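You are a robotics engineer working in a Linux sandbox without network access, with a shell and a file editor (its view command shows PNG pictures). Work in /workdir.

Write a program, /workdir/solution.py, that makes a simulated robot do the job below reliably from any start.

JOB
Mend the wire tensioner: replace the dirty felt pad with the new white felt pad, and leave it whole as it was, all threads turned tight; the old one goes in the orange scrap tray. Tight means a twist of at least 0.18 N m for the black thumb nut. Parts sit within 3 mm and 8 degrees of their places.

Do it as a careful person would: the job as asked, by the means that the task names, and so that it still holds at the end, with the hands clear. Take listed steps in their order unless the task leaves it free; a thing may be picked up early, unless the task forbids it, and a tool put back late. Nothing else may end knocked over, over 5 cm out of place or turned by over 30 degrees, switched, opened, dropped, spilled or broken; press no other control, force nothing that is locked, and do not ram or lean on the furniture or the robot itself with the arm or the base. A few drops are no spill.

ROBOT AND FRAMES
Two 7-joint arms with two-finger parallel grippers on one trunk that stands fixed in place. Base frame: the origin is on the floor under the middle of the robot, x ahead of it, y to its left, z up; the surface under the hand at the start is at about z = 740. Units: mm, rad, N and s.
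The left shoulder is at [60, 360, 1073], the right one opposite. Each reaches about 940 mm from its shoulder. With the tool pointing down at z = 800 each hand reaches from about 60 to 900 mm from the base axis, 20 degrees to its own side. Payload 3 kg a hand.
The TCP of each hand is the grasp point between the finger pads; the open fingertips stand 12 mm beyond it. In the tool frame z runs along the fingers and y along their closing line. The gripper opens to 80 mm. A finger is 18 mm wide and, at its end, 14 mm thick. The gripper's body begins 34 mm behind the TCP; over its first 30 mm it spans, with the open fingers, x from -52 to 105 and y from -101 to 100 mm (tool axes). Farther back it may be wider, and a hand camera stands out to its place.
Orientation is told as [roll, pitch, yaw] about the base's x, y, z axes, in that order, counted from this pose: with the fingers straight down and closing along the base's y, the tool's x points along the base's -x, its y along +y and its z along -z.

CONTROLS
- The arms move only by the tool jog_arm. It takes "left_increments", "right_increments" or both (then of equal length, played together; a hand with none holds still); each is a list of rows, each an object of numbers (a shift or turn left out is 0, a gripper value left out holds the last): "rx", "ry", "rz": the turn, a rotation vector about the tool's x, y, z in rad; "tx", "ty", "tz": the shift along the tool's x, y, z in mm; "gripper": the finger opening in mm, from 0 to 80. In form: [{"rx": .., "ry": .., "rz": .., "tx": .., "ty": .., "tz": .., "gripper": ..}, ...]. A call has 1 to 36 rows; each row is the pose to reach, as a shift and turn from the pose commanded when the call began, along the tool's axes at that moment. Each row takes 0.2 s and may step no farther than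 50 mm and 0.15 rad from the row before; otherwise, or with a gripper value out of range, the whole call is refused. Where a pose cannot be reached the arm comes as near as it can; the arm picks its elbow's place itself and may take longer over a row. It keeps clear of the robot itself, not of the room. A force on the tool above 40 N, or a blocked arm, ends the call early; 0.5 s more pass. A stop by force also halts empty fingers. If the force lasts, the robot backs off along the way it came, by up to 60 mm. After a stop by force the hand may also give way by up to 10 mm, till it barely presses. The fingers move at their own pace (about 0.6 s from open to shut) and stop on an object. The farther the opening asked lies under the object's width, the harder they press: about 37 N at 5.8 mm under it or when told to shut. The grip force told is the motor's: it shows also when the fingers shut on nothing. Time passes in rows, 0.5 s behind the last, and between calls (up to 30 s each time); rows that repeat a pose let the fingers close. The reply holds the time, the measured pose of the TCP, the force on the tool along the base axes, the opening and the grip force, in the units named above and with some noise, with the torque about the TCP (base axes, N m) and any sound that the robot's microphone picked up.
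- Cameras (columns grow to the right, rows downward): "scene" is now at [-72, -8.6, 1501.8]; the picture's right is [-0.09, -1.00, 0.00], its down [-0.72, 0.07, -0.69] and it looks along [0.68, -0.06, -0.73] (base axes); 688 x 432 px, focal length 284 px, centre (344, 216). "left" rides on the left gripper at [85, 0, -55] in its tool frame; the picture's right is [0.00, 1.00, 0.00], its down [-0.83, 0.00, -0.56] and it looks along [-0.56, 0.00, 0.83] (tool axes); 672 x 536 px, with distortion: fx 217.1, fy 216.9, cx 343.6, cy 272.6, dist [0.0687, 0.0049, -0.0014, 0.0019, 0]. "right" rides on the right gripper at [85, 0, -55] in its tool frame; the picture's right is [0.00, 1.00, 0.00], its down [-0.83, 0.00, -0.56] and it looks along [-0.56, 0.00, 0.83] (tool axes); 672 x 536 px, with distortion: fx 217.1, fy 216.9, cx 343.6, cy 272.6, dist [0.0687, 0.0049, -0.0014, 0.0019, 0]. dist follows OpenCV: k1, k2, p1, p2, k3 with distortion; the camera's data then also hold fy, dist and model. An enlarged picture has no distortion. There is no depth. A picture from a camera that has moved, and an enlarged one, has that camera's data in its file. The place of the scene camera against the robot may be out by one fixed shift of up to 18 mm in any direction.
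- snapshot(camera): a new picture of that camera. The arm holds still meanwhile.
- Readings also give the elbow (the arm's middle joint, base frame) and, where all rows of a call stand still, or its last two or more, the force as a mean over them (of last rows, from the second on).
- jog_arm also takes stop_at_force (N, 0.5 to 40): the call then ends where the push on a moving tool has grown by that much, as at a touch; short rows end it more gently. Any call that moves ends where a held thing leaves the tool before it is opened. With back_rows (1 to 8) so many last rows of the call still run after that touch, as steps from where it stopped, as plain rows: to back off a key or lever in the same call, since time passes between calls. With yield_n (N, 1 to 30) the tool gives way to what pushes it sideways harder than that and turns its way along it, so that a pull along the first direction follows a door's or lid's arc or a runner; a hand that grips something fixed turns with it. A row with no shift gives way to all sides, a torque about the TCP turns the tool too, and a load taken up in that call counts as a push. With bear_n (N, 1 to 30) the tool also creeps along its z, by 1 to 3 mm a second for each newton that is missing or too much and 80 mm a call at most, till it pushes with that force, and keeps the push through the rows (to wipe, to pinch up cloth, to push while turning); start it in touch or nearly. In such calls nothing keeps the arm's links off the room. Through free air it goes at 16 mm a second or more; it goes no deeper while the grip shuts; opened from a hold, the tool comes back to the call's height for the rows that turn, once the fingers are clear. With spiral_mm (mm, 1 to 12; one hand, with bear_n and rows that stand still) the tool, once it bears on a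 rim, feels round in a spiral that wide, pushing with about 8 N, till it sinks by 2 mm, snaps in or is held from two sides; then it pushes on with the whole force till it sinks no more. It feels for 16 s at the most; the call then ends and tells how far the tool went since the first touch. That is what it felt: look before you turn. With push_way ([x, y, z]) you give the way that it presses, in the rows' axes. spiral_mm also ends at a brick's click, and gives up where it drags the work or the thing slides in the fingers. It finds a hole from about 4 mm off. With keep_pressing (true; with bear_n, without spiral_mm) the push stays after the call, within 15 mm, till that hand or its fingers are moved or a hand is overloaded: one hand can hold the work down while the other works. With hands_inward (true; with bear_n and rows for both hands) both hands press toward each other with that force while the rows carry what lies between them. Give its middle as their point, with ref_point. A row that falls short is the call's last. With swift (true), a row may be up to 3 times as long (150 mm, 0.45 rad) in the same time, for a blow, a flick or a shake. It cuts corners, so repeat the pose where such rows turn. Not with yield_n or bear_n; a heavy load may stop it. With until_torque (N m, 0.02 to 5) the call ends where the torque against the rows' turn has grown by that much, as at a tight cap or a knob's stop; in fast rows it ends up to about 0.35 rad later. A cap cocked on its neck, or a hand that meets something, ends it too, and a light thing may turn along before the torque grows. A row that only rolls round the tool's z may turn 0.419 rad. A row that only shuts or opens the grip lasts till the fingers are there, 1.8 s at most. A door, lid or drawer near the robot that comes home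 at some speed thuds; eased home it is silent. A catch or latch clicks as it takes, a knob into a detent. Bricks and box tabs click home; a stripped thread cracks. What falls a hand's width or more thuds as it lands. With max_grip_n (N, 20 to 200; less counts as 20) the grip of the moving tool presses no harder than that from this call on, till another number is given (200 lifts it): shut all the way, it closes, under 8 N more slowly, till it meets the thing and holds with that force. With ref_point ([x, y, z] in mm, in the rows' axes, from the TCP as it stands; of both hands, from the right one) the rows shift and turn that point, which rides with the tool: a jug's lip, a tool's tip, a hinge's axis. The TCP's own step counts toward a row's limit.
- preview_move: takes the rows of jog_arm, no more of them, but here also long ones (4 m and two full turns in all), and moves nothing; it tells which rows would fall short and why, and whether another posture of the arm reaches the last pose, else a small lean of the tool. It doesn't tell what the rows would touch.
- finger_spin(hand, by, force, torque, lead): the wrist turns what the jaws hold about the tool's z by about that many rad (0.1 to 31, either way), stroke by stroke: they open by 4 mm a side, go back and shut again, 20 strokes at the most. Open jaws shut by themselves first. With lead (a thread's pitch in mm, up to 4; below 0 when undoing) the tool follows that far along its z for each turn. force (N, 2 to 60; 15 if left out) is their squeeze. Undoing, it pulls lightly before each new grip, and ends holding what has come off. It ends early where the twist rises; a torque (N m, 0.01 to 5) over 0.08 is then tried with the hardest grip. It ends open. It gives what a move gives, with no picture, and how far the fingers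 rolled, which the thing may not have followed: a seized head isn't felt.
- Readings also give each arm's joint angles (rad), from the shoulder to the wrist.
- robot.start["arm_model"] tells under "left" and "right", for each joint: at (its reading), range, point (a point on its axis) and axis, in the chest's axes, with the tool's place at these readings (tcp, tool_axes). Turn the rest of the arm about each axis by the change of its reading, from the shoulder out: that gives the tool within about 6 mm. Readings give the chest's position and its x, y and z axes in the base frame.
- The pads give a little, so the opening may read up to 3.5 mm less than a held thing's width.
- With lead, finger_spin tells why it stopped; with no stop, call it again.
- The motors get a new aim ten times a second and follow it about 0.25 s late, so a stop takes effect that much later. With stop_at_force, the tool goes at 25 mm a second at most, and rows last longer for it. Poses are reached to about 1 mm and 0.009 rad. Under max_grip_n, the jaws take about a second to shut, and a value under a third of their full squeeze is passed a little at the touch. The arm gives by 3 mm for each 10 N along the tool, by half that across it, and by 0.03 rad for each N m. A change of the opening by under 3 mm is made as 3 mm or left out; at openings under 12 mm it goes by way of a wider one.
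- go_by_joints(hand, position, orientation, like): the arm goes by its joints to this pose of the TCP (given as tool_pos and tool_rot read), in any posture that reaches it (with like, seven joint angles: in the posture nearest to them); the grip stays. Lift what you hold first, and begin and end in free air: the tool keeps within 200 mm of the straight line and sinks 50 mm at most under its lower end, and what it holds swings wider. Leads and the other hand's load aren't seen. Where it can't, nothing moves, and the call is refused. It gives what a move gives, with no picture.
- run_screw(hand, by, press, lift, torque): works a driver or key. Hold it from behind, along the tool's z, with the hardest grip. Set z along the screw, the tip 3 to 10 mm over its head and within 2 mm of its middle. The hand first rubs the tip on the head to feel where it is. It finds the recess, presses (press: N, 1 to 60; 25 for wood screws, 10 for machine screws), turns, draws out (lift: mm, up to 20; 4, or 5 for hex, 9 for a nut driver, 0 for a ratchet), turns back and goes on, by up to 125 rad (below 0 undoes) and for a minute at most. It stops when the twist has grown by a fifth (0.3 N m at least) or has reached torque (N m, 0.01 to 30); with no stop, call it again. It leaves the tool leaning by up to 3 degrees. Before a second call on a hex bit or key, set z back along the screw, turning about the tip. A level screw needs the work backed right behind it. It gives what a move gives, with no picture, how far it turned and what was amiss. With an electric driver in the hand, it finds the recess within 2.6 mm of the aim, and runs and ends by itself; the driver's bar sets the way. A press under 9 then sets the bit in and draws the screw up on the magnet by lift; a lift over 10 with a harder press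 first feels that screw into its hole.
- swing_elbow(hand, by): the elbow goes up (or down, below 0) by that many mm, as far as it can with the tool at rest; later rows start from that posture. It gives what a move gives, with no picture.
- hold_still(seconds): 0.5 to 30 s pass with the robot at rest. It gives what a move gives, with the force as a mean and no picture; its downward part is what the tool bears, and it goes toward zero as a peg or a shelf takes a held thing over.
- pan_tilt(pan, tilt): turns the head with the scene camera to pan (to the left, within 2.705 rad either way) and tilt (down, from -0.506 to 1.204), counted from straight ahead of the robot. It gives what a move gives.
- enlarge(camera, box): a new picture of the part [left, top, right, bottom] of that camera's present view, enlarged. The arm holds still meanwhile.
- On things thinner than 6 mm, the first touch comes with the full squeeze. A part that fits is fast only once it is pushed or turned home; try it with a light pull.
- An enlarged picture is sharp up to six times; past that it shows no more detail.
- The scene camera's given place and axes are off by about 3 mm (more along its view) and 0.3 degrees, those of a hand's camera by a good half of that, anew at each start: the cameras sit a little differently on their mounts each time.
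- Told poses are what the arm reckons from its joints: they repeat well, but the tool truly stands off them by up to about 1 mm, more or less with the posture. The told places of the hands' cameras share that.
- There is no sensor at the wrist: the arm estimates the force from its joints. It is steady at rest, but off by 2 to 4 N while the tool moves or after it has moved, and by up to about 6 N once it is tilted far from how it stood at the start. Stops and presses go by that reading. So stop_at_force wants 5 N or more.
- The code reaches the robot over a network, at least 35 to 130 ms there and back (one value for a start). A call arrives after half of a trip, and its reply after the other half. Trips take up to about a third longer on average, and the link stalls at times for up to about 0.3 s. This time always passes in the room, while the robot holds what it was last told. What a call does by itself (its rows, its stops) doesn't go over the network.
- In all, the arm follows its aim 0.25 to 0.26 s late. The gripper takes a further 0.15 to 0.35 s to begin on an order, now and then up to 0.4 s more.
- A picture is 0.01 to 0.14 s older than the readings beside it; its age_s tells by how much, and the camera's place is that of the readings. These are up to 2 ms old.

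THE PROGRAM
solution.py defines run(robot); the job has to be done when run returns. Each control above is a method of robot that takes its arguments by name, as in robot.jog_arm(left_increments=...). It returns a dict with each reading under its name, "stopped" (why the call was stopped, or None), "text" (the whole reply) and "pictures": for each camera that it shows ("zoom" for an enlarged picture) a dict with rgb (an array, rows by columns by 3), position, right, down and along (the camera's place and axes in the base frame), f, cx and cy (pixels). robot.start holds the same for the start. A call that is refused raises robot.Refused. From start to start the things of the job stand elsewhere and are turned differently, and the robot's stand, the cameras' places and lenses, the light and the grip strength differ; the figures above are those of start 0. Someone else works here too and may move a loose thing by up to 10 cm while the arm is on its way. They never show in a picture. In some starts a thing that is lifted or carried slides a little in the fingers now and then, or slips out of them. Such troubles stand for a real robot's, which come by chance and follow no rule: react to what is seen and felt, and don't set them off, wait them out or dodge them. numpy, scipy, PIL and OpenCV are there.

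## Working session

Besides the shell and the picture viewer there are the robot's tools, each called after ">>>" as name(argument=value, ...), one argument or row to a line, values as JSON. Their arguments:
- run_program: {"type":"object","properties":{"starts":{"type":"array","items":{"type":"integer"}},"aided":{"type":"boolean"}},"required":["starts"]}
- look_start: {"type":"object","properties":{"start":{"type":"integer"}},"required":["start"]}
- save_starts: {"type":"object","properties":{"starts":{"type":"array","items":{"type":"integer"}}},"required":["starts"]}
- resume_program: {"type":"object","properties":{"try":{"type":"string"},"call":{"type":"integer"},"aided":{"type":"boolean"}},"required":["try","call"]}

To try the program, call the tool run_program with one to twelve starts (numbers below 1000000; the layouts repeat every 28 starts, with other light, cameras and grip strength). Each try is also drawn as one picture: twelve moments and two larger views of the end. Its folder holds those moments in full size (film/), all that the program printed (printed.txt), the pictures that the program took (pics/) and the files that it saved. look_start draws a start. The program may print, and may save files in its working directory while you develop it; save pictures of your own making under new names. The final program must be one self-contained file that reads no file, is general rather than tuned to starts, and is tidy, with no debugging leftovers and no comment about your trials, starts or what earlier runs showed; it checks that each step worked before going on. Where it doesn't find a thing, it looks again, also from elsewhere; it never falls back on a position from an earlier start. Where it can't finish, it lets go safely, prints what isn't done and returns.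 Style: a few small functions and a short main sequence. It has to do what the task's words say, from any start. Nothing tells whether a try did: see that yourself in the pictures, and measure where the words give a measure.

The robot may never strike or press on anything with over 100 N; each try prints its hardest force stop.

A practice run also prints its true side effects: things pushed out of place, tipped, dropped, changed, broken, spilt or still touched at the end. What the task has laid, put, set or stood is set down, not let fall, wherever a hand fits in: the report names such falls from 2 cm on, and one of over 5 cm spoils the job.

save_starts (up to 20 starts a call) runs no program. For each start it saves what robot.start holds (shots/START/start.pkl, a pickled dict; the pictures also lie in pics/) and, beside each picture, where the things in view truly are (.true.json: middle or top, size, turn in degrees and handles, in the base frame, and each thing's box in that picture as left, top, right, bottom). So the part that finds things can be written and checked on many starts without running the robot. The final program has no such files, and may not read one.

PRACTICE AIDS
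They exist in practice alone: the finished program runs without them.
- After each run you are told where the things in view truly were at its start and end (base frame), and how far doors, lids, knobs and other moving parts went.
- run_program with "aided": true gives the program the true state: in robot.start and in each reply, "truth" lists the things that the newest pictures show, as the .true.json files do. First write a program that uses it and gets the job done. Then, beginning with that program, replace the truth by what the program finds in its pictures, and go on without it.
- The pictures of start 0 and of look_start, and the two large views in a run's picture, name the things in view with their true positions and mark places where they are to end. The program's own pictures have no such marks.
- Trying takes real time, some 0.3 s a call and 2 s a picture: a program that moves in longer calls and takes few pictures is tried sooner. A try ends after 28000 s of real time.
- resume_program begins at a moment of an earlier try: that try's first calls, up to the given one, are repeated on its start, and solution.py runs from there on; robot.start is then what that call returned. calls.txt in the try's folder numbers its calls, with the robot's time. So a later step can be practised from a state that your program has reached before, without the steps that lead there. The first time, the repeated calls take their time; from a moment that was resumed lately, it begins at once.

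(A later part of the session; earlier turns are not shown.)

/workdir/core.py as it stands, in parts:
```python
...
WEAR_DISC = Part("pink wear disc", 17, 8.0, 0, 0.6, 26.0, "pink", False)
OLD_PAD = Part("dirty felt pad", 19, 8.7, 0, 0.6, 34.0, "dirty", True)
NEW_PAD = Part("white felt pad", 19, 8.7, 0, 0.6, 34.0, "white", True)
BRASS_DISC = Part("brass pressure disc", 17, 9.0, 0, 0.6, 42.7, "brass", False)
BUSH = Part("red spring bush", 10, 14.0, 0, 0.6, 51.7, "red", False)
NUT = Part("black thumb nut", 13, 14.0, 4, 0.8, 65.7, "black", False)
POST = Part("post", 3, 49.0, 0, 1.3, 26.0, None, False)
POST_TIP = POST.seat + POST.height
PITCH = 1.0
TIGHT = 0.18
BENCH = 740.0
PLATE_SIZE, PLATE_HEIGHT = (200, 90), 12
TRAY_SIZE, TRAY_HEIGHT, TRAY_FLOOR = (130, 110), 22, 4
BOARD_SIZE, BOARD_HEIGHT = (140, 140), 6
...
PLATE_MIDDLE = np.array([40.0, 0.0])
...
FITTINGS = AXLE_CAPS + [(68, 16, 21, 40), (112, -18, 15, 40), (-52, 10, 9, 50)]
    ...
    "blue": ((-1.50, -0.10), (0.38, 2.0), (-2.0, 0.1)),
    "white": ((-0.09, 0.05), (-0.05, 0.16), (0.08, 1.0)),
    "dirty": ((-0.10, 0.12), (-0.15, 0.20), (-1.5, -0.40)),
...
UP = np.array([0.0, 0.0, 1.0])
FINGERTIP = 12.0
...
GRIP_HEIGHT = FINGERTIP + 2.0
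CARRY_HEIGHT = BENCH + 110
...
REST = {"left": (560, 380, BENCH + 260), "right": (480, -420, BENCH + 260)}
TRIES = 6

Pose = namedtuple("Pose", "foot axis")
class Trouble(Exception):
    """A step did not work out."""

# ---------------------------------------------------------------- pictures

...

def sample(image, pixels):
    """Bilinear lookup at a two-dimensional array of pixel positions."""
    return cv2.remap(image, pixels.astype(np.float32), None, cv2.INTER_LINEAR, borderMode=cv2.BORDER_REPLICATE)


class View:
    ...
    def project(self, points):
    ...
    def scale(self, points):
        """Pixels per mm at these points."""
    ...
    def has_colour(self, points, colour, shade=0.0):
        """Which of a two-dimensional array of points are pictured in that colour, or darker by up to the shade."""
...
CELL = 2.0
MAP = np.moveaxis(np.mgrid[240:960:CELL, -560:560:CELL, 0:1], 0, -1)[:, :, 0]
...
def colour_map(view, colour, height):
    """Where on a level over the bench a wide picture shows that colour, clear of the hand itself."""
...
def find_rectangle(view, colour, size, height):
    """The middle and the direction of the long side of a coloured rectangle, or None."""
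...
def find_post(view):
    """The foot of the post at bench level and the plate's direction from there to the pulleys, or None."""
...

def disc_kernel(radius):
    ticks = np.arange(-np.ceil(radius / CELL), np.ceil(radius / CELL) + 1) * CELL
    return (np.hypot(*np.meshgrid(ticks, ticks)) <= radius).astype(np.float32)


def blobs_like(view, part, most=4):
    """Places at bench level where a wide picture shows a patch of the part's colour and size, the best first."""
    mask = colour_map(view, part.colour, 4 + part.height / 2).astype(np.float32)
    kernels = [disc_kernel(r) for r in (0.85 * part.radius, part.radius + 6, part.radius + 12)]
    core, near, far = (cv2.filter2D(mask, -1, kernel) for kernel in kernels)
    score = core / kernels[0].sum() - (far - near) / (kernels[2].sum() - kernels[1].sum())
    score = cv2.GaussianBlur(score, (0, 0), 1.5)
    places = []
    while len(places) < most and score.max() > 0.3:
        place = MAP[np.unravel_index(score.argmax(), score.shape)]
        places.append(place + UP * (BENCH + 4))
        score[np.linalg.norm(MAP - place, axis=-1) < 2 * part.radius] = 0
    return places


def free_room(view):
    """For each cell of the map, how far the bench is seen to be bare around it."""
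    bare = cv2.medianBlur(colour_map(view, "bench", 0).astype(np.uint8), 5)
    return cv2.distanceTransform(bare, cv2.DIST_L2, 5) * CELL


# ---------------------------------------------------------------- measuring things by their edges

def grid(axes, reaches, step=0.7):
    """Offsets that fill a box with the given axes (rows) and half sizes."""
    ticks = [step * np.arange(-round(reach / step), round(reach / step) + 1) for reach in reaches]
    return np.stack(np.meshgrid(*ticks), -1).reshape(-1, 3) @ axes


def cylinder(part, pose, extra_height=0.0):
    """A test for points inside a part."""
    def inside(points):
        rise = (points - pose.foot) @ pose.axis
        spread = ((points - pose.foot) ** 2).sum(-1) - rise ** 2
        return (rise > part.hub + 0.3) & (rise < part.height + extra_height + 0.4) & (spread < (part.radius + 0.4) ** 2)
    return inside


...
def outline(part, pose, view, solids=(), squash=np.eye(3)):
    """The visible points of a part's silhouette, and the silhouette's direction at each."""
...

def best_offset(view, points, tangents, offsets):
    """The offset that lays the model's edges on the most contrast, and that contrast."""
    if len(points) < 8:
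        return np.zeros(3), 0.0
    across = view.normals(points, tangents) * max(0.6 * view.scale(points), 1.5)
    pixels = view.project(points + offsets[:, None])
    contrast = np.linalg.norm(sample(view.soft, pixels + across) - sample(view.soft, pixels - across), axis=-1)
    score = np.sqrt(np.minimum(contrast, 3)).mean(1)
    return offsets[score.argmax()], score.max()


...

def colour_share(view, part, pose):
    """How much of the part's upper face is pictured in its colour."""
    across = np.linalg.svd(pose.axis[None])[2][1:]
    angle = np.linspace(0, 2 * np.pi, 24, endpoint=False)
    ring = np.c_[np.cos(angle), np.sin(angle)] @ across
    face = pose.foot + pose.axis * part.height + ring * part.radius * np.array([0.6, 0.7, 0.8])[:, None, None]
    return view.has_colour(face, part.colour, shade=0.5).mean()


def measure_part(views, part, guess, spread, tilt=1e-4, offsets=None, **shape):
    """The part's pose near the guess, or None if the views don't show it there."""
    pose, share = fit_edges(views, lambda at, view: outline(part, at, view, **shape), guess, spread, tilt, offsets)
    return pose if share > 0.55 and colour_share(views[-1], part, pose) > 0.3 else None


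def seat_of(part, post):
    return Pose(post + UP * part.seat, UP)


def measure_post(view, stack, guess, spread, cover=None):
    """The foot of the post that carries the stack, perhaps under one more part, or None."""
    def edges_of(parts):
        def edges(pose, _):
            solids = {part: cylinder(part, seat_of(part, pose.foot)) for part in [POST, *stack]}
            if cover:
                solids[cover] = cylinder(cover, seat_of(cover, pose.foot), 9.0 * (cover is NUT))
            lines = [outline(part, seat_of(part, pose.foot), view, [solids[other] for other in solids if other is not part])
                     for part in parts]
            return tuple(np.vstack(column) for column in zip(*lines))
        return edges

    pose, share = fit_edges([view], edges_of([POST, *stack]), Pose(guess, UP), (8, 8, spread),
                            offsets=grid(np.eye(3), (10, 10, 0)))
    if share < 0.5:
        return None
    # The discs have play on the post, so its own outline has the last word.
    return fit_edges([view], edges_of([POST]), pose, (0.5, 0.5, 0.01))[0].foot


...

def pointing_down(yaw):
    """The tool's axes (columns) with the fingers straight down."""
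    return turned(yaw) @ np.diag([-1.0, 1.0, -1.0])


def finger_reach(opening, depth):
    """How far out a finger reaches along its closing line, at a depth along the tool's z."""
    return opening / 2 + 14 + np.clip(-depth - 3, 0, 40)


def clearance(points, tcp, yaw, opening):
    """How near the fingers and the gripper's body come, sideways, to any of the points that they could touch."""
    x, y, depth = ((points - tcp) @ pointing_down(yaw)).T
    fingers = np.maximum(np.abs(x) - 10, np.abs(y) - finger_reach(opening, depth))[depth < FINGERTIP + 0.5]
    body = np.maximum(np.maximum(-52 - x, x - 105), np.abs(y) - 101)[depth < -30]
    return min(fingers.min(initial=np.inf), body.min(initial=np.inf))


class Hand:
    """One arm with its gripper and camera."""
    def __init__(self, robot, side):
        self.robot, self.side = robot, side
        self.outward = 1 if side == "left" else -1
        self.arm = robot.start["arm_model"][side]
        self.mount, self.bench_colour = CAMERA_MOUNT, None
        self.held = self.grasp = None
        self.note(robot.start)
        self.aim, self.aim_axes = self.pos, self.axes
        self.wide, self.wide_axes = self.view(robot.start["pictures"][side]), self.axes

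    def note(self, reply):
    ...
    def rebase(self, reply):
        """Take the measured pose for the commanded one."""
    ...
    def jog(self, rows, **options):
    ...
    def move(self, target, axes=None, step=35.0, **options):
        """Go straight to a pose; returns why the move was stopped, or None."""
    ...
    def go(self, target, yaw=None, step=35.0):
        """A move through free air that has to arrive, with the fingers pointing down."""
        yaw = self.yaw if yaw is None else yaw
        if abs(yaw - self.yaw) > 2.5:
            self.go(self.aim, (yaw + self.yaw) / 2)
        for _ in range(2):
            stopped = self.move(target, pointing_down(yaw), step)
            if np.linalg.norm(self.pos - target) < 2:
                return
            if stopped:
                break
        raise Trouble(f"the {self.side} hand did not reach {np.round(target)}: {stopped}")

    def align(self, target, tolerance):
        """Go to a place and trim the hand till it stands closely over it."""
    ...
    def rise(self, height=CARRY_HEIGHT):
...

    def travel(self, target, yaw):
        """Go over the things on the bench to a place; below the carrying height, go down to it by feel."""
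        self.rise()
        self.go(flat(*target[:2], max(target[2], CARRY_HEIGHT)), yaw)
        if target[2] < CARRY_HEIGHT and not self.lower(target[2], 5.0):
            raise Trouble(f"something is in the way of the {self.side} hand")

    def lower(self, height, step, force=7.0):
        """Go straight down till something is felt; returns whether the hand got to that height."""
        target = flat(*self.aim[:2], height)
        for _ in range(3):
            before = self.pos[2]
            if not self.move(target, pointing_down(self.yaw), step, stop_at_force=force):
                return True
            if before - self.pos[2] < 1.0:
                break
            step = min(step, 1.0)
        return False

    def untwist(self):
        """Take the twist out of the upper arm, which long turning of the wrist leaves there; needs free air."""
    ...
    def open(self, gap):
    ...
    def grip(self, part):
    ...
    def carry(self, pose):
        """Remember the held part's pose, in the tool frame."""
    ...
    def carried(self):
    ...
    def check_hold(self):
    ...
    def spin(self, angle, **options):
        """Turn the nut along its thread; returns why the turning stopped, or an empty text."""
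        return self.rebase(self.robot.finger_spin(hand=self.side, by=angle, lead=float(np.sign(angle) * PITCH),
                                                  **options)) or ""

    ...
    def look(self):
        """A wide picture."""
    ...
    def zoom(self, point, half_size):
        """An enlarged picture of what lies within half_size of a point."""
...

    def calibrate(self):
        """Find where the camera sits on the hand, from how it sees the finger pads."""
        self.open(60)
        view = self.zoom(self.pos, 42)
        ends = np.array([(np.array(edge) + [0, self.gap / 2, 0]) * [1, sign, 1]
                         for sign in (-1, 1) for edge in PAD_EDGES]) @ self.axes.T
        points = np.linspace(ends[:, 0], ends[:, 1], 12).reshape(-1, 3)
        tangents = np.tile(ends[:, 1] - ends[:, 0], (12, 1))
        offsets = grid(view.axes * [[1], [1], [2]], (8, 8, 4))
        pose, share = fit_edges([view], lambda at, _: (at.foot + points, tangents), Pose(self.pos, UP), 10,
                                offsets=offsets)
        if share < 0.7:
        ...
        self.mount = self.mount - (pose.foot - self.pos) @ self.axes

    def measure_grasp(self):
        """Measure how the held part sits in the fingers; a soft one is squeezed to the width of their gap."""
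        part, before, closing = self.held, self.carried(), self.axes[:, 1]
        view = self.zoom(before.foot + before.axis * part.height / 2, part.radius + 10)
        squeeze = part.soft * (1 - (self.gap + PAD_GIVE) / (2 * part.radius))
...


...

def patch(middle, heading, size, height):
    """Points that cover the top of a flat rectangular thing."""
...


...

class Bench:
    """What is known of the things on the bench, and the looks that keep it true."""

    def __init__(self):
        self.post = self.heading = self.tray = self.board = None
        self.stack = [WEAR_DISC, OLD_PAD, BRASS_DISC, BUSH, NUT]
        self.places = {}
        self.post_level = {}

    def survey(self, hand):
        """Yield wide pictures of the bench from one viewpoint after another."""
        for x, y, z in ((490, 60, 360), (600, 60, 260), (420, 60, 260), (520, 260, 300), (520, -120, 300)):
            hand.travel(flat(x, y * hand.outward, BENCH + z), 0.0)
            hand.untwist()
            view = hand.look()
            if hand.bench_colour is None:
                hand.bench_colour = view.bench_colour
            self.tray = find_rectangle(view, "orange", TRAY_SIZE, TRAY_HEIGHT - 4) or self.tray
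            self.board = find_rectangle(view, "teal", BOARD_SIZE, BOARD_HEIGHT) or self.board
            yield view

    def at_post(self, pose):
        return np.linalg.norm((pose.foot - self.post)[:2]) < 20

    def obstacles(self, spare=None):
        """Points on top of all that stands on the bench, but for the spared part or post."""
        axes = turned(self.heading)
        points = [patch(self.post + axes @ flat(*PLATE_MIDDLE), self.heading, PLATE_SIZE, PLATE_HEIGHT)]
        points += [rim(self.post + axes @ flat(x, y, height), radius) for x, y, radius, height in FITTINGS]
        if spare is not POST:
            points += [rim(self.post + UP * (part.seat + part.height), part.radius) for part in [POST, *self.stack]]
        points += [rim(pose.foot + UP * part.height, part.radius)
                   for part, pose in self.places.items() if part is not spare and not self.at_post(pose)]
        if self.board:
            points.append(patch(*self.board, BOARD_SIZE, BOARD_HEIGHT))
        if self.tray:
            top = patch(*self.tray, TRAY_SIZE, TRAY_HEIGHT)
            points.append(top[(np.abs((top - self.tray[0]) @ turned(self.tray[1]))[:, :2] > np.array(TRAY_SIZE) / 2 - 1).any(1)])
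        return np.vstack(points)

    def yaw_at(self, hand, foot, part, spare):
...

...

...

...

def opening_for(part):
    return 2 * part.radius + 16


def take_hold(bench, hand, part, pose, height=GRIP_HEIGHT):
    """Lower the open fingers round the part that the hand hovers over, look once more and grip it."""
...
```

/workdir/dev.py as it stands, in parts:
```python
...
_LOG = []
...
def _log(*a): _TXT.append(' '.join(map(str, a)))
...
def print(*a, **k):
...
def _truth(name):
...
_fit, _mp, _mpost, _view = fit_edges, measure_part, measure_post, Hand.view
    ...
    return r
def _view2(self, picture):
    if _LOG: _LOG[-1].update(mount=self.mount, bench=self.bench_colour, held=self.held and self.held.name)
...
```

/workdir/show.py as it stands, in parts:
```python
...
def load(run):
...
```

View /workdir/pics/m.png

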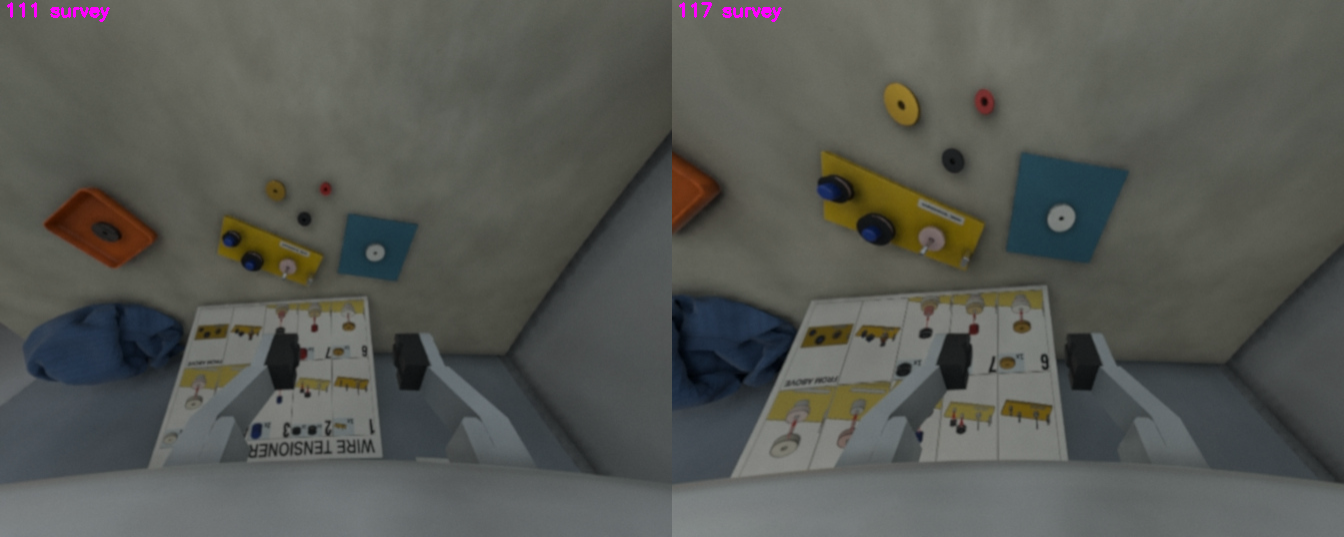

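```bash
cd /workdir && python3 - <<'E'
s=open('core.py').read()
def rep(a,b,n=1):
    global s
    assert s.count(a)==n,(a,s.count(a))
    s=s.replace(a,b)
def between(a,b,new):
    global s
    i=s.index(a); j=s.index(b,i) if b else len(s)
    s=s[:i]+new+s[j:]

rep('"white": ((-0.09, 0.05), (-0.05, 0.16), (0.08, 1.0))','"white": ((-0.09, 0.05), (-0.05, 0.18), (-0.15, 1.0))')
rep('''TRIES = 6
''','''PITCH_RANGE = np.radians([-20, 40])
TRIES = 6
''')
s=s.replace('PITCH = 1.0','LEAD = 1.0').replace('np.sign(angle) * PITCH','np.sign(angle) * LEAD')

# ---- small geometry helpers move to the top
between('def patch(middle','class Bench:','')
between('def grid(axes','def cylinder(','')
between('def seat_of(part','def measure_post(','')
between('# ---------------------------------------------------------------- pictures','def sample(','''# ---------------------------------------------------------------- geometry

def flat(x, y, z=0.0):
    return np.array([x, y, z], float)


def turned(yaw, pitch=0.0):
    return Rotation.from_euler("yz", [pitch, yaw]).as_matrix()


def square_to(way):
    """Two unit vectors (rows) at right angles to a direction."""
    return np.linalg.svd(way[None])[2][1:]


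def grid(axes, reaches, step=0.7):
    """Offsets that fill a box with the given axes (rows) and half sizes."""
    ticks = [step * np.arange(-round(reach / step), round(reach / step) + 1) for reach in reaches]
    return np.stack(np.meshgrid(*ticks), -1).reshape(-1, len(reaches)) @ axes


def rim(middle, radius, axis=UP):
    """Points on a circle."""
    angle = np.linspace(0, 2 * np.pi, 16, endpoint=False)
    return middle + radius * np.c_[np.cos(angle), np.sin(angle)] @ square_to(axis)


def patch(middle, heading, size, height):
    """Points that cover the top of a flat rectangular thing."""
    x, y = np.meshgrid(*(np.linspace(-side / 2, side / 2, int(side / 8) + 2) for side in size))
    return middle + np.c_[x.ravel(), y.ravel(), np.full(x.size, height)] @ turned(heading).T


def seat_of(part, post):
    return Pose(post + UP * part.seat, UP)


def middle_of(part, pose):
    return pose.foot + pose.axis * (part.hub + part.height) / 2


def pose_at(part, middle, axis=UP):
    return Pose(middle - axis * (part.hub + part.height) / 2, axis)


def upright(pose, degrees=6):
    return pose.axis[2] > np.cos(np.radians(degrees))


# ---------------------------------------------------------------- pictures

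''')

between('def disc_kernel(','def free_room(','''def blobs_like(view, part, most=4):
    """Places where a wide picture shows a patch of the part's colour and size that stands out, the best first."""
    height = 4 + part.height / 2
    tint = sample(view.soft, view.project(MAP + UP * (BENCH + height)))
    core = (2 * round(0.6 * part.radius / CELL) + 1,) * 2
    around = np.round(rim(0, part.radius + 7)[:, :2] / CELL).astype(int)
    contrasts = [np.linalg.norm(cv2.blur(tint, core) - np.roll(tint, shift, (0, 1)), axis=-1) for shift in around]
    fill = cv2.blur(colour_map(view, part.colour, height).astype(np.float32), core)
    score = cv2.GaussianBlur(fill ** 2 * np.minimum(np.sort(contrasts, 0)[2], 2.0), (0, 0), 2)
    places = []
    while len(places) < most and score.max() > 0.2:
        place = MAP[np.unravel_index(score.argmax(), score.shape)]
        places.append(place + UP * (BENCH + height))
        score[np.linalg.norm(MAP - place, axis=-1) < 2 * part.radius] = 0
    return places


''')
between('def free_room(','# ---------------------------------------------------------------- measuring','''def bare_spots(view):
    """Places with bare bench all round them."""
    bare = cv2.medianBlur(colour_map(view, "bench", 0).astype(np.uint8), 5)
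    roomy = cv2.distanceTransform(bare, cv2.DIST_L2, 5) * CELL > 55
    return MAP[roomy & (MAP[..., 0] > 360) & (MAP[..., 0] < 680)][::7] + UP * BENCH


''')
rep('''def best_offset(view, points, tangents, offsets):''','''def best_offset(view, points, tangents, offsets, slack=0.6):''')
rep('max(0.6 * view.scale(points), 1.5)','max(slack * view.scale(points), 1.5)')
between('def colour_share(','def measure_part(','''def colour_share(view, part, pose):
    """How much of the part's upper face is pictured in its colour."""
    top = pose.foot + pose.axis * part.height
    face = np.array([rim(top, part.radius * share, pose.axis) for share in (0.6, 0.7, 0.8)])
    return view.has_colour(face, part.colour, shade=0.5).mean()


''')
rep('''def measure_post(''','''def search_part(views, part, place):
    """The pose of a part that lies in any way on the first of two views' line of sight to a place, or None."""
    sight = (place - views[0].origin) / np.linalg.norm(place - views[0].origin)
    searches = grid(square_to(sight), (14, 14), 1.4), np.outer(np.arange(-60, 15, 1.5), sight)
    axes = [turned(2.4 * k, np.arccos(1 - k / 80)) @ UP for k in range(80)]
    guesses = []
    for axis in axes:
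        middle, merit = place, 0.0
        for view, offsets in zip(views, searches):
            offset, contrast = best_offset(view, *outline(part, pose_at(part, middle, axis), view), offsets, 1.2)
            middle, merit = middle + offset, merit + contrast
        guesses.append((merit, pose_at(part, middle, axis)))
    guesses = [guesses[0], *sorted(guesses, key=lambda guess: -guess[0])[:5]]
    fits = [fit_edges(views, lambda at, view: outline(part, at, view), guess, 5.0, 0.3) for _, guess in guesses]
    pose, share = max(fits, key=lambda fit: fit[1] + 0.05 * upright(fit[0]))
    if share < 0.55 or max(colour_share(view, part, pose) for view in views) < 0.3:
        return None
    # The outline doesn't tell the two ends apart: the hub is where it is seen to stand out, else underneath.
    ends = [pose_at(part, middle_of(part, pose), sign * pose.axis) for sign in (1, -1)]
    hubs = [np.array([rim(end.foot + end.axis, part.radius / 3, end.axis)]) for end in ends]
    seen = [sum(view.has_colour(hub, part.colour).mean() for view in views) if part.hub else 0 for hub in hubs]
    return ends[np.argmax([share + end.axis[2] for share, end in zip(seen, ends)])]


def measure_post(''')

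# ---- the hand
between('def pointing_down(','def finger_reach(','''def pointing_down(yaw, pitch=0.0):
    """The tool's axes (columns) with the fingers down; a pitch about their closing line lifts the camera."""
    return turned(yaw, pitch) @ np.diag([-1.0, 1.0, -1.0])


''')
rep('''def clearance(points, tcp, yaw, opening):''','''def opening_for(part):
    return 2 * part.radius + 16


def clearance(points, tcp, axes, opening):''')
rep('''((points - tcp) @ pointing_down(yaw)).T''','''((points - tcp) @ axes).T''')
rep('''        self.held = self.grasp = None
        self.note(robot.start)''','''        self.yaws = -self.outward * np.radians(np.arange(-45, 136, 7.5))
        self.held = self.grasp = self.lost = None
        self.pitch = 0.0
        self.note(robot.start)''')
rep('"""A move through free air that has to arrive, with the fingers pointing down."""','"""A move through free air that has to arrive."""')
rep('self.move(target, pointing_down(yaw), step)','self.move(target, pointing_down(yaw, self.pitch), step)')
rep('self.move(target, pointing_down(self.yaw), step,','self.move(target, pointing_down(self.yaw, self.pitch), step,')
rep('''    def travel(self, target, yaw):''','''    def travel(self, target, yaw=0.0, pitch=0.0):''')
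rep('''        self.rise()
        self.go(flat(*target[:2], max''','''        self.rise()
        self.pitch = pitch
        self.go(flat(*target[:2], max''')
rep('''            self.held = self.grasp = None
            raise Trouble(f"the {part.name} is not in''','''            self.lost = part if self.grasp else None
            self.held = self.grasp = None
            raise Trouble(f"the {part.name} is not in''')
rep('''        view = self.zoom(before.foot + before.axis * part.height / 2, part.radius + 10)''','''        view = self.zoom(middle_of(part, before), part.radius + 10)''')

between('class Bench:',None,'''class Bench:
    """What is known of the things on the bench, and the looks that keep it true."""

    def __init__(self):
        self.post = self.heading = self.tray = self.board = None
        self.stack = [WEAR_DISC, OLD_PAD, BRASS_DISC, BUSH, NUT]
        self.places, self.spots, self.post_level = {}, [], {}

    def survey(self, hand, near=None):
        """Yield wide pictures of the bench from one viewpoint after another, beginning over a given place."""
        viewpoints = [flat(x, y * hand.outward, BENCH + z) for x, y, z in VIEWPOINTS]
        if near is not None:
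            viewpoints.insert(0, flat(np.clip(near[0] - 60, 440, 640), np.clip(near[1], -320, 320), BENCH + 200))
        for viewpoint in viewpoints:
            hand.travel(viewpoint)
            hand.untwist()
            view = hand.look()
            if hand.bench_colour is None:
                hand.bench_colour = view.bench_colour
            self.tray = find_rectangle(view, "orange", TRAY_SIZE, TRAY_HEIGHT - 4) or self.tray
            self.board = find_rectangle(view, "teal", BOARD_SIZE, BOARD_HEIGHT) or self.board
            self.spots = bare_spots(view)
            yield view

    def at_post(self, pose):
        return np.linalg.norm((pose.foot - self.post)[:2]) < 8

    def in_tray(self, pose):
        inside = self.tray and np.abs((pose.foot - self.tray[0]) @ turned(self.tray[1]))
        return self.tray and np.all(inside < [TRAY_SIZE[0] / 2 - 20, TRAY_SIZE[1] / 2 - 20, TRAY_HEIGHT - 4])

    def obstacles(self, spare=None):
        """Points on top of all that stands on the bench, but for the spared part or post."""
        axes = turned(self.heading)
        points = [patch(self.post + axes @ flat(*PLATE_MIDDLE), self.heading, PLATE_SIZE, PLATE_HEIGHT)]
        points += [rim(self.post + axes @ flat(x, y, height), radius) for x, y, radius, height in FITTINGS]
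        if spare is not POST:
            points += [rim(self.post + UP * (part.seat + part.height), part.radius) for part in [POST, *self.stack]]
        points += [rim(pose.foot + pose.axis * part.height, part.radius, pose.axis)
                   for part, pose in self.places.items() if part is not spare and not self.at_post(pose)]
        if self.board:
            points.append(patch(*self.board, BOARD_SIZE, BOARD_HEIGHT))
        if self.tray:
            top = patch(*self.tray, TRAY_SIZE, TRAY_HEIGHT)
            inside = np.abs((top - self.tray[0]) @ turned(self.tray[1]))[:, :2]
            points.append(top[(inside > np.array(TRAY_SIZE) / 2 - 1).any(1)])
        return np.vstack(points)

    def way_in(self, hand, foot, part, spare):
        """The least turn of the hand with which it reaches a standing part freely, and the room that it has."""
        points, tcp = self.obstacles(spare), foot + UP * (GRIP_HEIGHT + 1)
        room = np.array([clearance(points, tcp, pointing_down(yaw), opening_for(part)) for yaw in hand.yaws])
        best = np.argmax(np.minimum(room, 10) - 0.5 * np.abs(hand.yaws))
        return hand.yaws[best], room[best]

    def view_post(self, hand, cover):
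        """Hover over the post and measure its place; returns the close view, or None if it isn't there."""
        yaw, _ = self.way_in(hand, self.post + UP * OLD_PAD.seat, OLD_PAD, POST)
        hand.travel(flat(*self.post[:2], CARRY_HEIGHT), yaw)
        view = hand.zoom(self.post + UP * 62, 42)
        if hand.held:
            hand.measure_grasp()
            view.solids.append(cylinder(hand.held, hand.carried()))
        level = self.post_level.get(hand)
        post = measure_post(view, [part for part in self.stack if part is not cover],
                            flat(*self.post[:2], level or BENCH), 0.15 if level else 3.0, cover)
        if post is None:
            return None
        self.post = post
        self.post_level.setdefault(hand, post[2])
        return view

    def locate_post(self, hand, cover=None):
        """Measure the post where it was last seen, else look for it all over the bench."""
        view = self.view_post(hand, cover) if self.post is not None else None
        viewpoints = self.survey(hand)
        while view is None:
            wide = next(viewpoints, None)
            if wide is None:
                raise Trouble("the tensioner's post is not found")
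            found = find_post(wide)
            if found:
                self.post, self.heading = found
                view = self.view_post(hand, cover)
        return view

    def locate_tray(self, hand):
        """Hover over the tray and return the middle of its floor."""
        viewpoints = self.survey(hand)
        while self.tray or next(viewpoints, None):
            if self.tray:
                hand.travel(self.tray[0] + flat(20, 0, 160))
                self.tray = find_rectangle(hand.look(), "orange", TRAY_SIZE, TRAY_HEIGHT - 4)
                if self.tray:
                    return self.tray[0] + UP * TRAY_FLOOR
        raise Trouble("the scrap tray is not found")

    def find_on_post(self, hand, part):
        """The part's pose if it is the uppermost on the post, else None."""
        view = self.locate_post(hand, part)
        seat = seat_of(part, self.post)
        if part is NUT:
            pose = measure_part([view], part, seat, (1, 1, 8), offsets=np.outer(np.arange(-1, 11, 0.5), UP))
        else:
            pose = measure_part([view], part, seat, (1, 1, 0.3), solids=[cylinder(POST, seat_of(POST, self.post))])
        if pose and (np.linalg.norm((pose.foot - seat.foot)[:2]) > 2 or abs(pose.foot[2] - seat.foot[2]) > 11):
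            pose = None
        self.stack = [other for other in self.stack if other is not part] + [part] * bool(pose)
        if pose:
            self.places.pop(part, None)
        return pose

    def find_at(self, hand, part, foot):
        """Hover over a place on the bench; the part's pose if it stands there, else None."""
        yaw, room = self.way_in(hand, foot, part, part)
        hand.travel(flat(*foot[:2], foot[2] + GRIP_HEIGHT + 45 if room > 0 else CARRY_HEIGHT), yaw)
        view = hand.zoom(foot + UP * part.height / 2, part.radius + 16)
        return measure_part([view], part, Pose(foot, UP), (8, 8, 2), offsets=grid(np.eye(3), (10, 10, 0)))

    def search(self, hand, part, near):
        """Look for a loose part, first near a place and then all over the bench; returns its pose."""
        for wide in self.survey(hand, near):
            viewpoint = hand.aim
            for place in blobs_like(wide, part):
                pose = hand.examine(part, place, viewpoint)
                if pose is None:
                    continue
                middle = middle_of(part, pose)
                if not upright(pose):
                    pose = hand.examine(part, middle, flat(*middle[:2], CARRY_HEIGHT))
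                if pose and upright(pose):
                    pose = self.find_at(hand, part, pose.foot)
                if pose:
                    return pose
        raise Trouble(f"the {part.name} is not found")

    def find(self, hand, part):
        """Where the part is now; the hand is left hovering over it."""
        last, pose = self.places.pop(part, None), None
        if last and not self.at_post(last):
            pose = self.find_at(hand, part, last.foot)
        if pose is None and (last or part in self.stack):
            pose = self.find_on_post(hand, part)
        if pose is None:
            pose = self.search(hand, part, last.foot if last else self.board and self.board[0])
        self.places[part] = pose
        return pose

    def free_spot(self, hand, part, pitch=0.0):
        """A bare place near the post with room for the hand; a hand that holds something goes by the last look."""
        viewpoints = self.survey(hand)
        while hand.held and len(self.spots) or next(viewpoints, None):
            spots, points, self.spots = self.spots, self.obstacles(part), []
            reach = np.linalg.norm((spots - hand.arm["point"][0])[:, :2], axis=1)
            cost = np.linalg.norm(spots - self.post, axis=1) + 0.3 * np.abs(reach - 480) + 1000 * (reach > 720)
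            for spot in spots[np.argsort(cost)]:
                if clearance(points, spot + UP * GRIP_HEIGHT, pointing_down(0.0, pitch), 80) > 20:
                    self.spots = spots[np.linalg.norm(spots - spot, axis=1) > 60]
                    return spot
        raise Trouble("there is no free place on the bench")


# ---------------------------------------------------------------- handling the parts

def take_hold(bench, hand, part, pose, height=GRIP_HEIGHT):
    """Lower the open fingers round the part that the hand hovers over, look once more and grip it."""
    hand.open(opening_for(part))
    hand.align(flat(*pose.foot[:2], hand.aim[2]), 1.0)
    if not hand.lower(pose.foot[2] + height, 5.0):
        raise Trouble(f"the fingers met something beside the {part.name}")
    solids = [cylinder(POST, seat_of(POST, bench.post))] * (part in bench.stack)
    view = hand.zoom(middle_of(part, pose), part.radius + 8)
    pose = measure_part([view], part, pose, (2, 2, 0.3), solids=solids)
    if pose is None:
        raise Trouble(f"the {part.name} is not between the fingers")
    if np.linalg.norm((pose.foot - hand.pos)[:2]) > 0.8:
        hand.align(pose.foot + UP * height, 0.8)
    hand.grip(part)
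    hand.carry(pose)


def set_down(bench, hand, spot, yaw=0.0, pitch=0.0):
    """Stand the held part on a spot, by feel, and let go."""
    part = hand.held
    hand.travel(flat(*spot[:2], CARRY_HEIGHT), yaw, pitch)
    hang = max(hand.pos[2] - rim(hand.carried().foot, part.radius, hand.carried().axis)[:, 2].min(), GRIP_HEIGHT)
    if hand.lower(spot[2] + hang + 12, 5.0):
        hand.lower(spot[2] + FINGERTIP - 4, 0.8, 5.0)
    if hand.pos[2] > spot[2] + hang + 9:
        raise Trouble(f"something lies where the {part.name} is to go")
    bench.places[part] = Pose(flat(*hand.carried().foot[:2], spot[2]), UP)
    hand.open(2 * part.radius + 10)
    hand.rise(hand.pos[2] + 25)


def stand_up(bench, hand, part, pose):
    """Take a part that leans, lies on its side or is hemmed in with a pitched hand, and stand it in the open."""
    points, options = bench.obstacles(part), []
    for yaw in hand.yaws:
        forward, askew, up = pose.axis @ turned(yaw)
        for pitch in np.linspace(*PITCH_RANGE, 7):
            tcp = middle_of(part, pose) + 8 * turned(yaw, pitch) @ UP
            room = clearance(points, tcp + 4 * UP, pointing_down(yaw, pitch), 2 * part.radius + 10)
            wanted = pitch - np.arctan2(forward, up)
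            release = np.clip(wanted, *PITCH_RANGE)
            merit = min(room, 5) - 30 * askew ** 2 - 10 * abs(wanted - release) ** 2 - abs(pitch) - 0.5 * abs(yaw)
            options.append((merit, yaw, pitch, release, tcp))
    _, yaw, pitch, release, tcp = max(options, key=lambda option: option[0])
    spot = bench.free_spot(hand, part, release)
    hand.open(2 * part.radius + 10)
    hand.travel(flat(*tcp[:2], CARRY_HEIGHT), yaw, pitch)
    hand.lower(tcp[2], 3.0)
    if hand.pos[2] > tcp[2] + 6:
        raise Trouble(f"the fingers do not get to the {part.name}")
    hand.grip(part)
    hand.carry(pose)
    set_down(bench, hand, spot, 0.0, release)


def make_ready(bench, hand, part, pose):
    """Stand a found part up if it can't be taken straight from above; returns its pose after that."""
    for _ in range(3):
        if part in bench.stack or upright(pose) and bench.way_in(hand, pose.foot, part, part)[1] > 0:
            return pose
        stand_up(bench, hand, part, pose)
        pose = bench.find(hand, part)
    raise Trouble(f"the {part.name} does not stand up")


def unscrew(hand):
    """Turn the held nut till it comes off the post."""
    hand.held = None
    for _ in range(5):
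        if "come off" in hand.spin(-20.0, force=30):
            hand.held = NUT
            hand.carry(Pose(hand.pos - UP * (GRIP_HEIGHT + 1), UP))
            return
    raise Trouble("the thumb nut does not come off")


def fetch(bench, hand, part, pose):
    """Pick up the part that the hand hovers over, from the bench or off the post."""
    on_post = part in bench.stack
    screwed = on_post and part is NUT
    take_hold(bench, hand, part, make_ready(bench, hand, part, pose), GRIP_HEIGHT - 2 * screwed)
    if screwed:
        unscrew(hand)
    if on_post:
        bench.stack.remove(part)
        hand.go(flat(*hand.aim[:2], bench.post[2] + POST_TIP + GRIP_HEIGHT + 8), step=4.0)
    hand.rise()


def slide_on(bench, hand, depth):
    """Lower the held part over the post till its foot is that high over the bench."""
    part = hand.held
    bench.locate_post(hand)
    if not upright(hand.carried(), 5):
        raise Trouble(f"the {part.name} has tilted in the fingers")
    offset = hand.pos - hand.carried().foot
    hand.align(bench.post + UP * (POST_TIP + 3) + offset, 0.4)
    home = bench.post[2] + depth + offset[2]
    if hand.lower(max(home, bench.post[2] + POST_TIP - 5 + offset[2]) - 1, 1.0, 5.0):
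        hand.lower(home - 4, 2.0)
    if hand.pos[2] > home + 1.2:
        hand.rebase(hand.jog([{}] * 3, bear_n=8, spiral_mm=3))
        hand.check_hold()
    if hand.pos[2] > home + 4:
        raise Trouble(f"the {part.name} does not go over the post")
    bench.places[part] = hand.carried()


def check_seated(bench, hand, part, tolerance):
    """Let go of a part on the post and see that it is down on its seat; returns its pose."""
    hand.open(opening_for(part))
    pose = bench.find_on_post(hand, part)
    if pose is None or pose.foot[2] > bench.post[2] + part.seat + tolerance:
        raise Trouble(f"the {part.name} is not on its seat")
    return pose


def let_go(bench, hand):
    """After a mishap, note where a part was lost or stand a held one on the bench, and lift the hand clear."""
    if hand.lost:
        bench.places[hand.lost], hand.lost = Pose(flat(*hand.pos[:2], BENCH), UP), None
    if hand.held:
        hand.rise()
        set_down(bench, hand, bench.free_spot(hand, hand.held))
    hand.open(max(hand.gap, 44))
    hand.rise()


# ---------------------------------------------------------------- the steps of the job

def locate(bench, hand, _):
    """Calibrate the hand's camera and find the post with it."""
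    next(bench.survey(hand))
    hand.calibrate()
    bench.locate_post(hand)


def take_off(bench, hand, part):
    """Take the uppermost part off the post and stand it on the bench."""
    spot = bench.free_spot(hand, part)
    pose = bench.find(hand, part)
    if part in bench.stack:
        fetch(bench, hand, part, pose)
        set_down(bench, hand, spot)
        pose = bench.find(hand, part)
    make_ready(bench, hand, part, pose)
    if part in bench.stack:
        raise Trouble(f"the {part.name} is still on the post")


def scrap(bench, hand, part):
    """Take the uppermost part off the post and lay it in the scrap tray."""
    pose = bench.find(hand, part)
    if not bench.in_tray(pose):
        fetch(bench, hand, part, pose)
        spot = bench.locate_tray(hand)
        set_down(bench, hand, spot, bench.way_in(hand, spot, part, part)[0])
        pose = bench.find(hand, part)
    bench.locate_tray(hand)
    if not bench.in_tray(pose):
        raise Trouble(f"the {part.name} does not lie in the tray")


def put_on(bench, hand, part):
    """Fetch a part and lay it on its seat on the post."""
    pose = bench.find(hand, part)
    if part not in bench.stack:
        fetch(bench, hand, part, pose)
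        slide_on(bench, hand, part.seat)
    check_seated(bench, hand, part, 1.5)


def screw_on(bench, hand, part):
    """Fetch the nut, run it down the post and turn it tight."""
    pose = bench.find(hand, part)
    if part in bench.stack:
        take_hold(bench, hand, part, pose, GRIP_HEIGHT - 2)
    else:
        fetch(bench, hand, part, pose)
        slide_on(bench, hand, POST_TIP - 2.3)
    hand.held = None
    for _ in range(4):
        if "twist" in hand.spin(20.0, force=25, torque=0.12):
            break
    take_hold(bench, hand, part, check_seated(bench, hand, part, 2.5), GRIP_HEIGHT - 4)
    hand.held = None
    if not any("twist" in hand.spin(1.5, force=60, torque=TIGHT * factor) for factor in (1.45, 1.25, 1.1)):
        raise Trouble("the thumb nut is not tight")
    check_seated(bench, hand, part, 2.5)


def clear(bench, hand, _):
    """Take the empty hand away from the work."""
    if hand.held:
        let_go(bench, hand)
    hand.travel(flat(*REST[hand.side]))


def describe(step, part):
    return f"{step.__name__.replace('_', ' ')} the {part.name}"


def attempt(step, bench, hand, part):
    """Carry a step out, starting it afresh when it goes wrong; returns whether it worked."""
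    for tries in range(TRIES):
        try:
            if tries:
                let_go(bench, hand)
            step(bench, hand, part)
            return True
        except (Trouble, hand.robot.Refused) as trouble:
            print(f"While trying to {describe(step, part)}: {trouble}")
    return False


def run(robot):
    bench, left, right = Bench(), Hand(robot, "left"), Hand(robot, "right")
    steps = [(clear, right, POST), (locate, left, POST),
             (take_off, left, NUT), (take_off, left, BUSH), (take_off, left, BRASS_DISC), (clear, left, POST),
             (locate, right, POST), (scrap, right, OLD_PAD), (clear, right, POST),
             (put_on, left, NEW_PAD), (put_on, left, BRASS_DISC), (put_on, left, BUSH), (screw_on, left, NUT),
             (clear, left, POST)]
    for number, (step, hand, part) in enumerate(steps):
        if not attempt(step, bench, hand, part):
            attempt(clear, bench, hand, POST)
            print("Not done:", "; ".join(describe(step, part) for step, _, part in steps[number:]))
            return
    print("The tensioner is mended.")
''')
rep('''    def calibrate(self):''','''    def examine(self, part, place, viewpoint):
        """Picture a place from either side of a viewpoint; the part's pose if it lies there, else None."""
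        views = []
        for aside in (flat(30, 30 * self.outward), flat(-30, -30 * self.outward)):
            self.travel(viewpoint + aside)
            views.append(self.zoom(place, part.radius + 30))
        return search_part(views, part, place)

    def calibrate(self):''')
rep('''PITCH_RANGE =''','''# Places to look from: ahead, towards the hand's own side, and over the bench.
VIEWPOINTS = [(490, 60, 360), (600, 60, 260), (420, 60, 260), (520, 260, 300), (520, -120, 300)]
PITCH_RANGE =''')
open('core.py','w').write(s)

d=open('dev.py').read()
d=d.replace('''def _view2(''','''_sp = search_part
def search_part(views, part, place):
    global fit_edges
    got = []; keep = fit_edges
    def fe(*a, **k):
        r = _fit(*a, **k); got.append(r); return r
    fit_edges = fe
    try: r = _sp(views, part, place)
    finally: fit_edges = keep
    pose, share = max(got, key=lambda f: f[1]); pose = r or pose
    _log(f"     srch {part.name} {'ok' if r else 'NO'} mid {np.round(middle_of(part,pose),1)} axis {np.round(pose.axis,2)} tilt {np.degrees(np.arccos(np.clip(pose.axis[2],-1,1))):.1f} share {share:.2f} {[round(float(f[1]),2) for f in got]}", _truth(part.name))
    for d in _LOG[-2:]: d.setdefault('fits', []).append((part.name, pose.foot, pose.axis, share, bool(r), np.eye(3))); d['place'] = place
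    return r
def _view2(''')
open('dev.py','w').write(d)
E
python3 -m pyflakes core.py 2>/dev/null; python3 -c "import core"; awk 'length>120{print FILENAME": "FNR}' core.py; wc -l core.py
cat > exp12.py <<'E'

def _core_run(robot):
    import pickle, os
    s0=pickle.load(open('/workdir/shots/13/start.pkl','rb'))
    r=robot.hold_still(seconds=0.5)
    robot.start=dict(s0,**{k:v for k,v in r.items() if k!='pictures'})
    bench, h = Bench(), Hand(robot,'left')
    bench.stack=[WEAR_DISC]
    locate(bench,h,POST)
    rng=np.random.default_rng()
    def truth():
        h.travel(flat(*bench.post[:2]-[90,-50],1000),0.0); h.look()
        return {t['name']:t for t in _LOG[-1]['truth'] if 'centre' in t}
    T=truth()
    parts=[NUT,BUSH,BRASS_DISC,NEW_PAD]
    for p in parts:
        t=T[p.name]; bench.places[p]=Pose(flat(*t['centre'][:2],t['foot_top_z'][0]),UP)
    def tidy(bench,h,p): make_ready(bench,h,p,bench.find(h,p))
    for p in parts*2:
        if p not in bench.places: continue
        try:
            fetch(bench,h,p,bench.find(h,p))
            # let it fall from a small height on to the plate or its near edge
            at=bench.post+turned(bench.heading)@flat(rng.uniform(-35,45),-rng.uniform(33,54),0)
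            h.travel(flat(*at[:2],BENCH+60),bench.way_in(h,at+UP*46,p,p)[0])
            h.open(2*p.radius+10); robot.hold_still(seconds=1.5); h.lost=p; let_go(bench,h)
        except Trouble as e:
            print(p.name,e); let_go(bench,h); continue
        t=truth().get(p.name)
        if t: print(p.name,np.round((np.array(t['centre'])-bench.post)@turned(bench.heading)),'tilt',t['tilt'])
        else: print(p.name,'not seen'); bench.places.pop(p); continue
        global TRIES; TRIES=2
        ok=attempt(tidy,bench,h,p)
        t=truth().get(p.name); print('  ->',ok,t and (t['centre'],t['tilt']))
        if not ok: bench.places.pop(p,None)
E
cat core.py dev.py exp12.py > solution.py
```

```text
core.py: 285
core.py: 342
core.py: 394
1028 core.py
```

>>> resume_program(
  try="016_start13",
  call=109,
  aided=true,
)

```text
start 13: the program ran to its end; ended at 831 s after 337 calls; force stops 0; side effects: none; picture: runs/022_start13/film.png
truly, at the start (base frame, mm): tensioner plate middle [712.0, -120.0, 777.0], turned -47.0 degrees; pink wear disc middle [685.0, -91.0, 770.0], turned -47.0 degrees; white felt pad middle [730.0, 184.0, 750.0], turned -76.0 degrees; brass pressure disc middle [685.0, -91.0, 787.0], turned -47.0 degrees; red spring bush middle [685.0, -91.0, 799.0], turned -47.0 degrees; large wire pulley middle [743.0, -130.0, 774.0], turned -47.0 degrees; small wire pulley middle [749.0, -186.0, 774.0], turned -47.0 degrees; black thumb nut middle [685.0, -91.0, 813.0], turned -47.0 degrees; blue axle cap middle [743.0, -130.0, 788.0], turned -47.0 degrees; blue axle cap middle [749.0, -186.0, 788.0], turned -47.0 degrees; dirty felt pad middle [685.0, -91.0, 778.0], turned -47.0 degrees; orange scrap tray top [686.0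, -306.0, 744.0], turned -89.0 degrees; spares board middle [730.0, 184.0, 743.0], turned -76.0 degrees; orange scrap tray middle [686.0, -306.0, 751.0], turned -89.0 degrees; tensioner leaflet middle [969.0, -49.0, 873.0], turned -92.0 degrees
truly, at the end (base frame, mm): tensioner plate middle [712.0, -120.0, 777.0], turned -47.0 degrees; pink wear disc middle [685.0, -91.0, 770.0], turned -47.0 degrees; white felt pad middle [673.0, -128.0, 765.0], turned -103.0 degrees; brass pressure disc middle [686.0, -148.0, 758.0], turned -62.0 degrees; red spring bush middle [587.0, -202.0, 747.0], turned -41.0 degrees; large wire pulley middle [743.0, -130.0, 774.0], turned -47.0 degrees; small wire pulley middle [749.0, -186.0, 774.0], turned -47.0 degrees; black thumb nut middle [591.0, -157.0, 747.0], turned -80.0 degrees; blue axle cap middle [743.0, -129.0, 788.0], turned -47.0 degrees; blue axle cap middle [749.0, -186.0, 788.0], turned -47.0 degrees; dirty felt pad middle [686.0, -305.0, 748.0], turned -36.0 degrees; orange scrap tray top [686.0, -306.0, 744.0], turned -89.0 degrees; orange scrap tray middle [686.0, -306.0, 751.0], turned -89.0 degrees; spares board middle [730.0, 184.0, 743.0], turned -76.0 degrees; tensioner leaflet middle [969.0, -49.0, 873.0], turned -92.0 degrees
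[#28] black thumb nut [ 35. -42.  21.] tilt 0
[#60]   -> True ([576.0, -34.0, 747.0], 0)
[#76] red spring bush [-29. -33.  21.] tilt 0
[#109]   -> True ([578.0, -126.0, 747.0], 0)
[#125] brass pressure disc [ 42. -38.  18.] tilt 0
[#163] While trying to tidy the brass pressure disc: the left hand did not reach [ 685. -150.  850.]: None
[#165] While trying to tidy the brass pressure disc: the left hand did not reach [ 673. -138.  864.]: None
[#167]   -> False ([686.0, -148.0, 758.0], 0)
[#183] white felt pad [ 33. -61.  19.] tilt 65
[#217]   -> True ([554.0, 84.0, 744.0], 0)
[#234] black thumb nut [ -16. -114.    7.] tilt 180
[#250]   -> True ([591.0, -157.0, 747.0], 180)
[#267] red spring bush [  14. -147.    7.] tilt 0
[#283]   -> True ([587.0, -202.0, 747.0], 0)
[#299] white felt pad [ 18. -34.  25.] tilt 22
[#317] While trying to tidy the white felt pad: the left hand did not reach [ 674. -131.  850.]: None
[#335] While trying to tidy the white felt pad: the left hand did not reach [ 674. -131.  850.]: None
[#337]   -> False ([673.0, -128.0, 765.0], 22)
```

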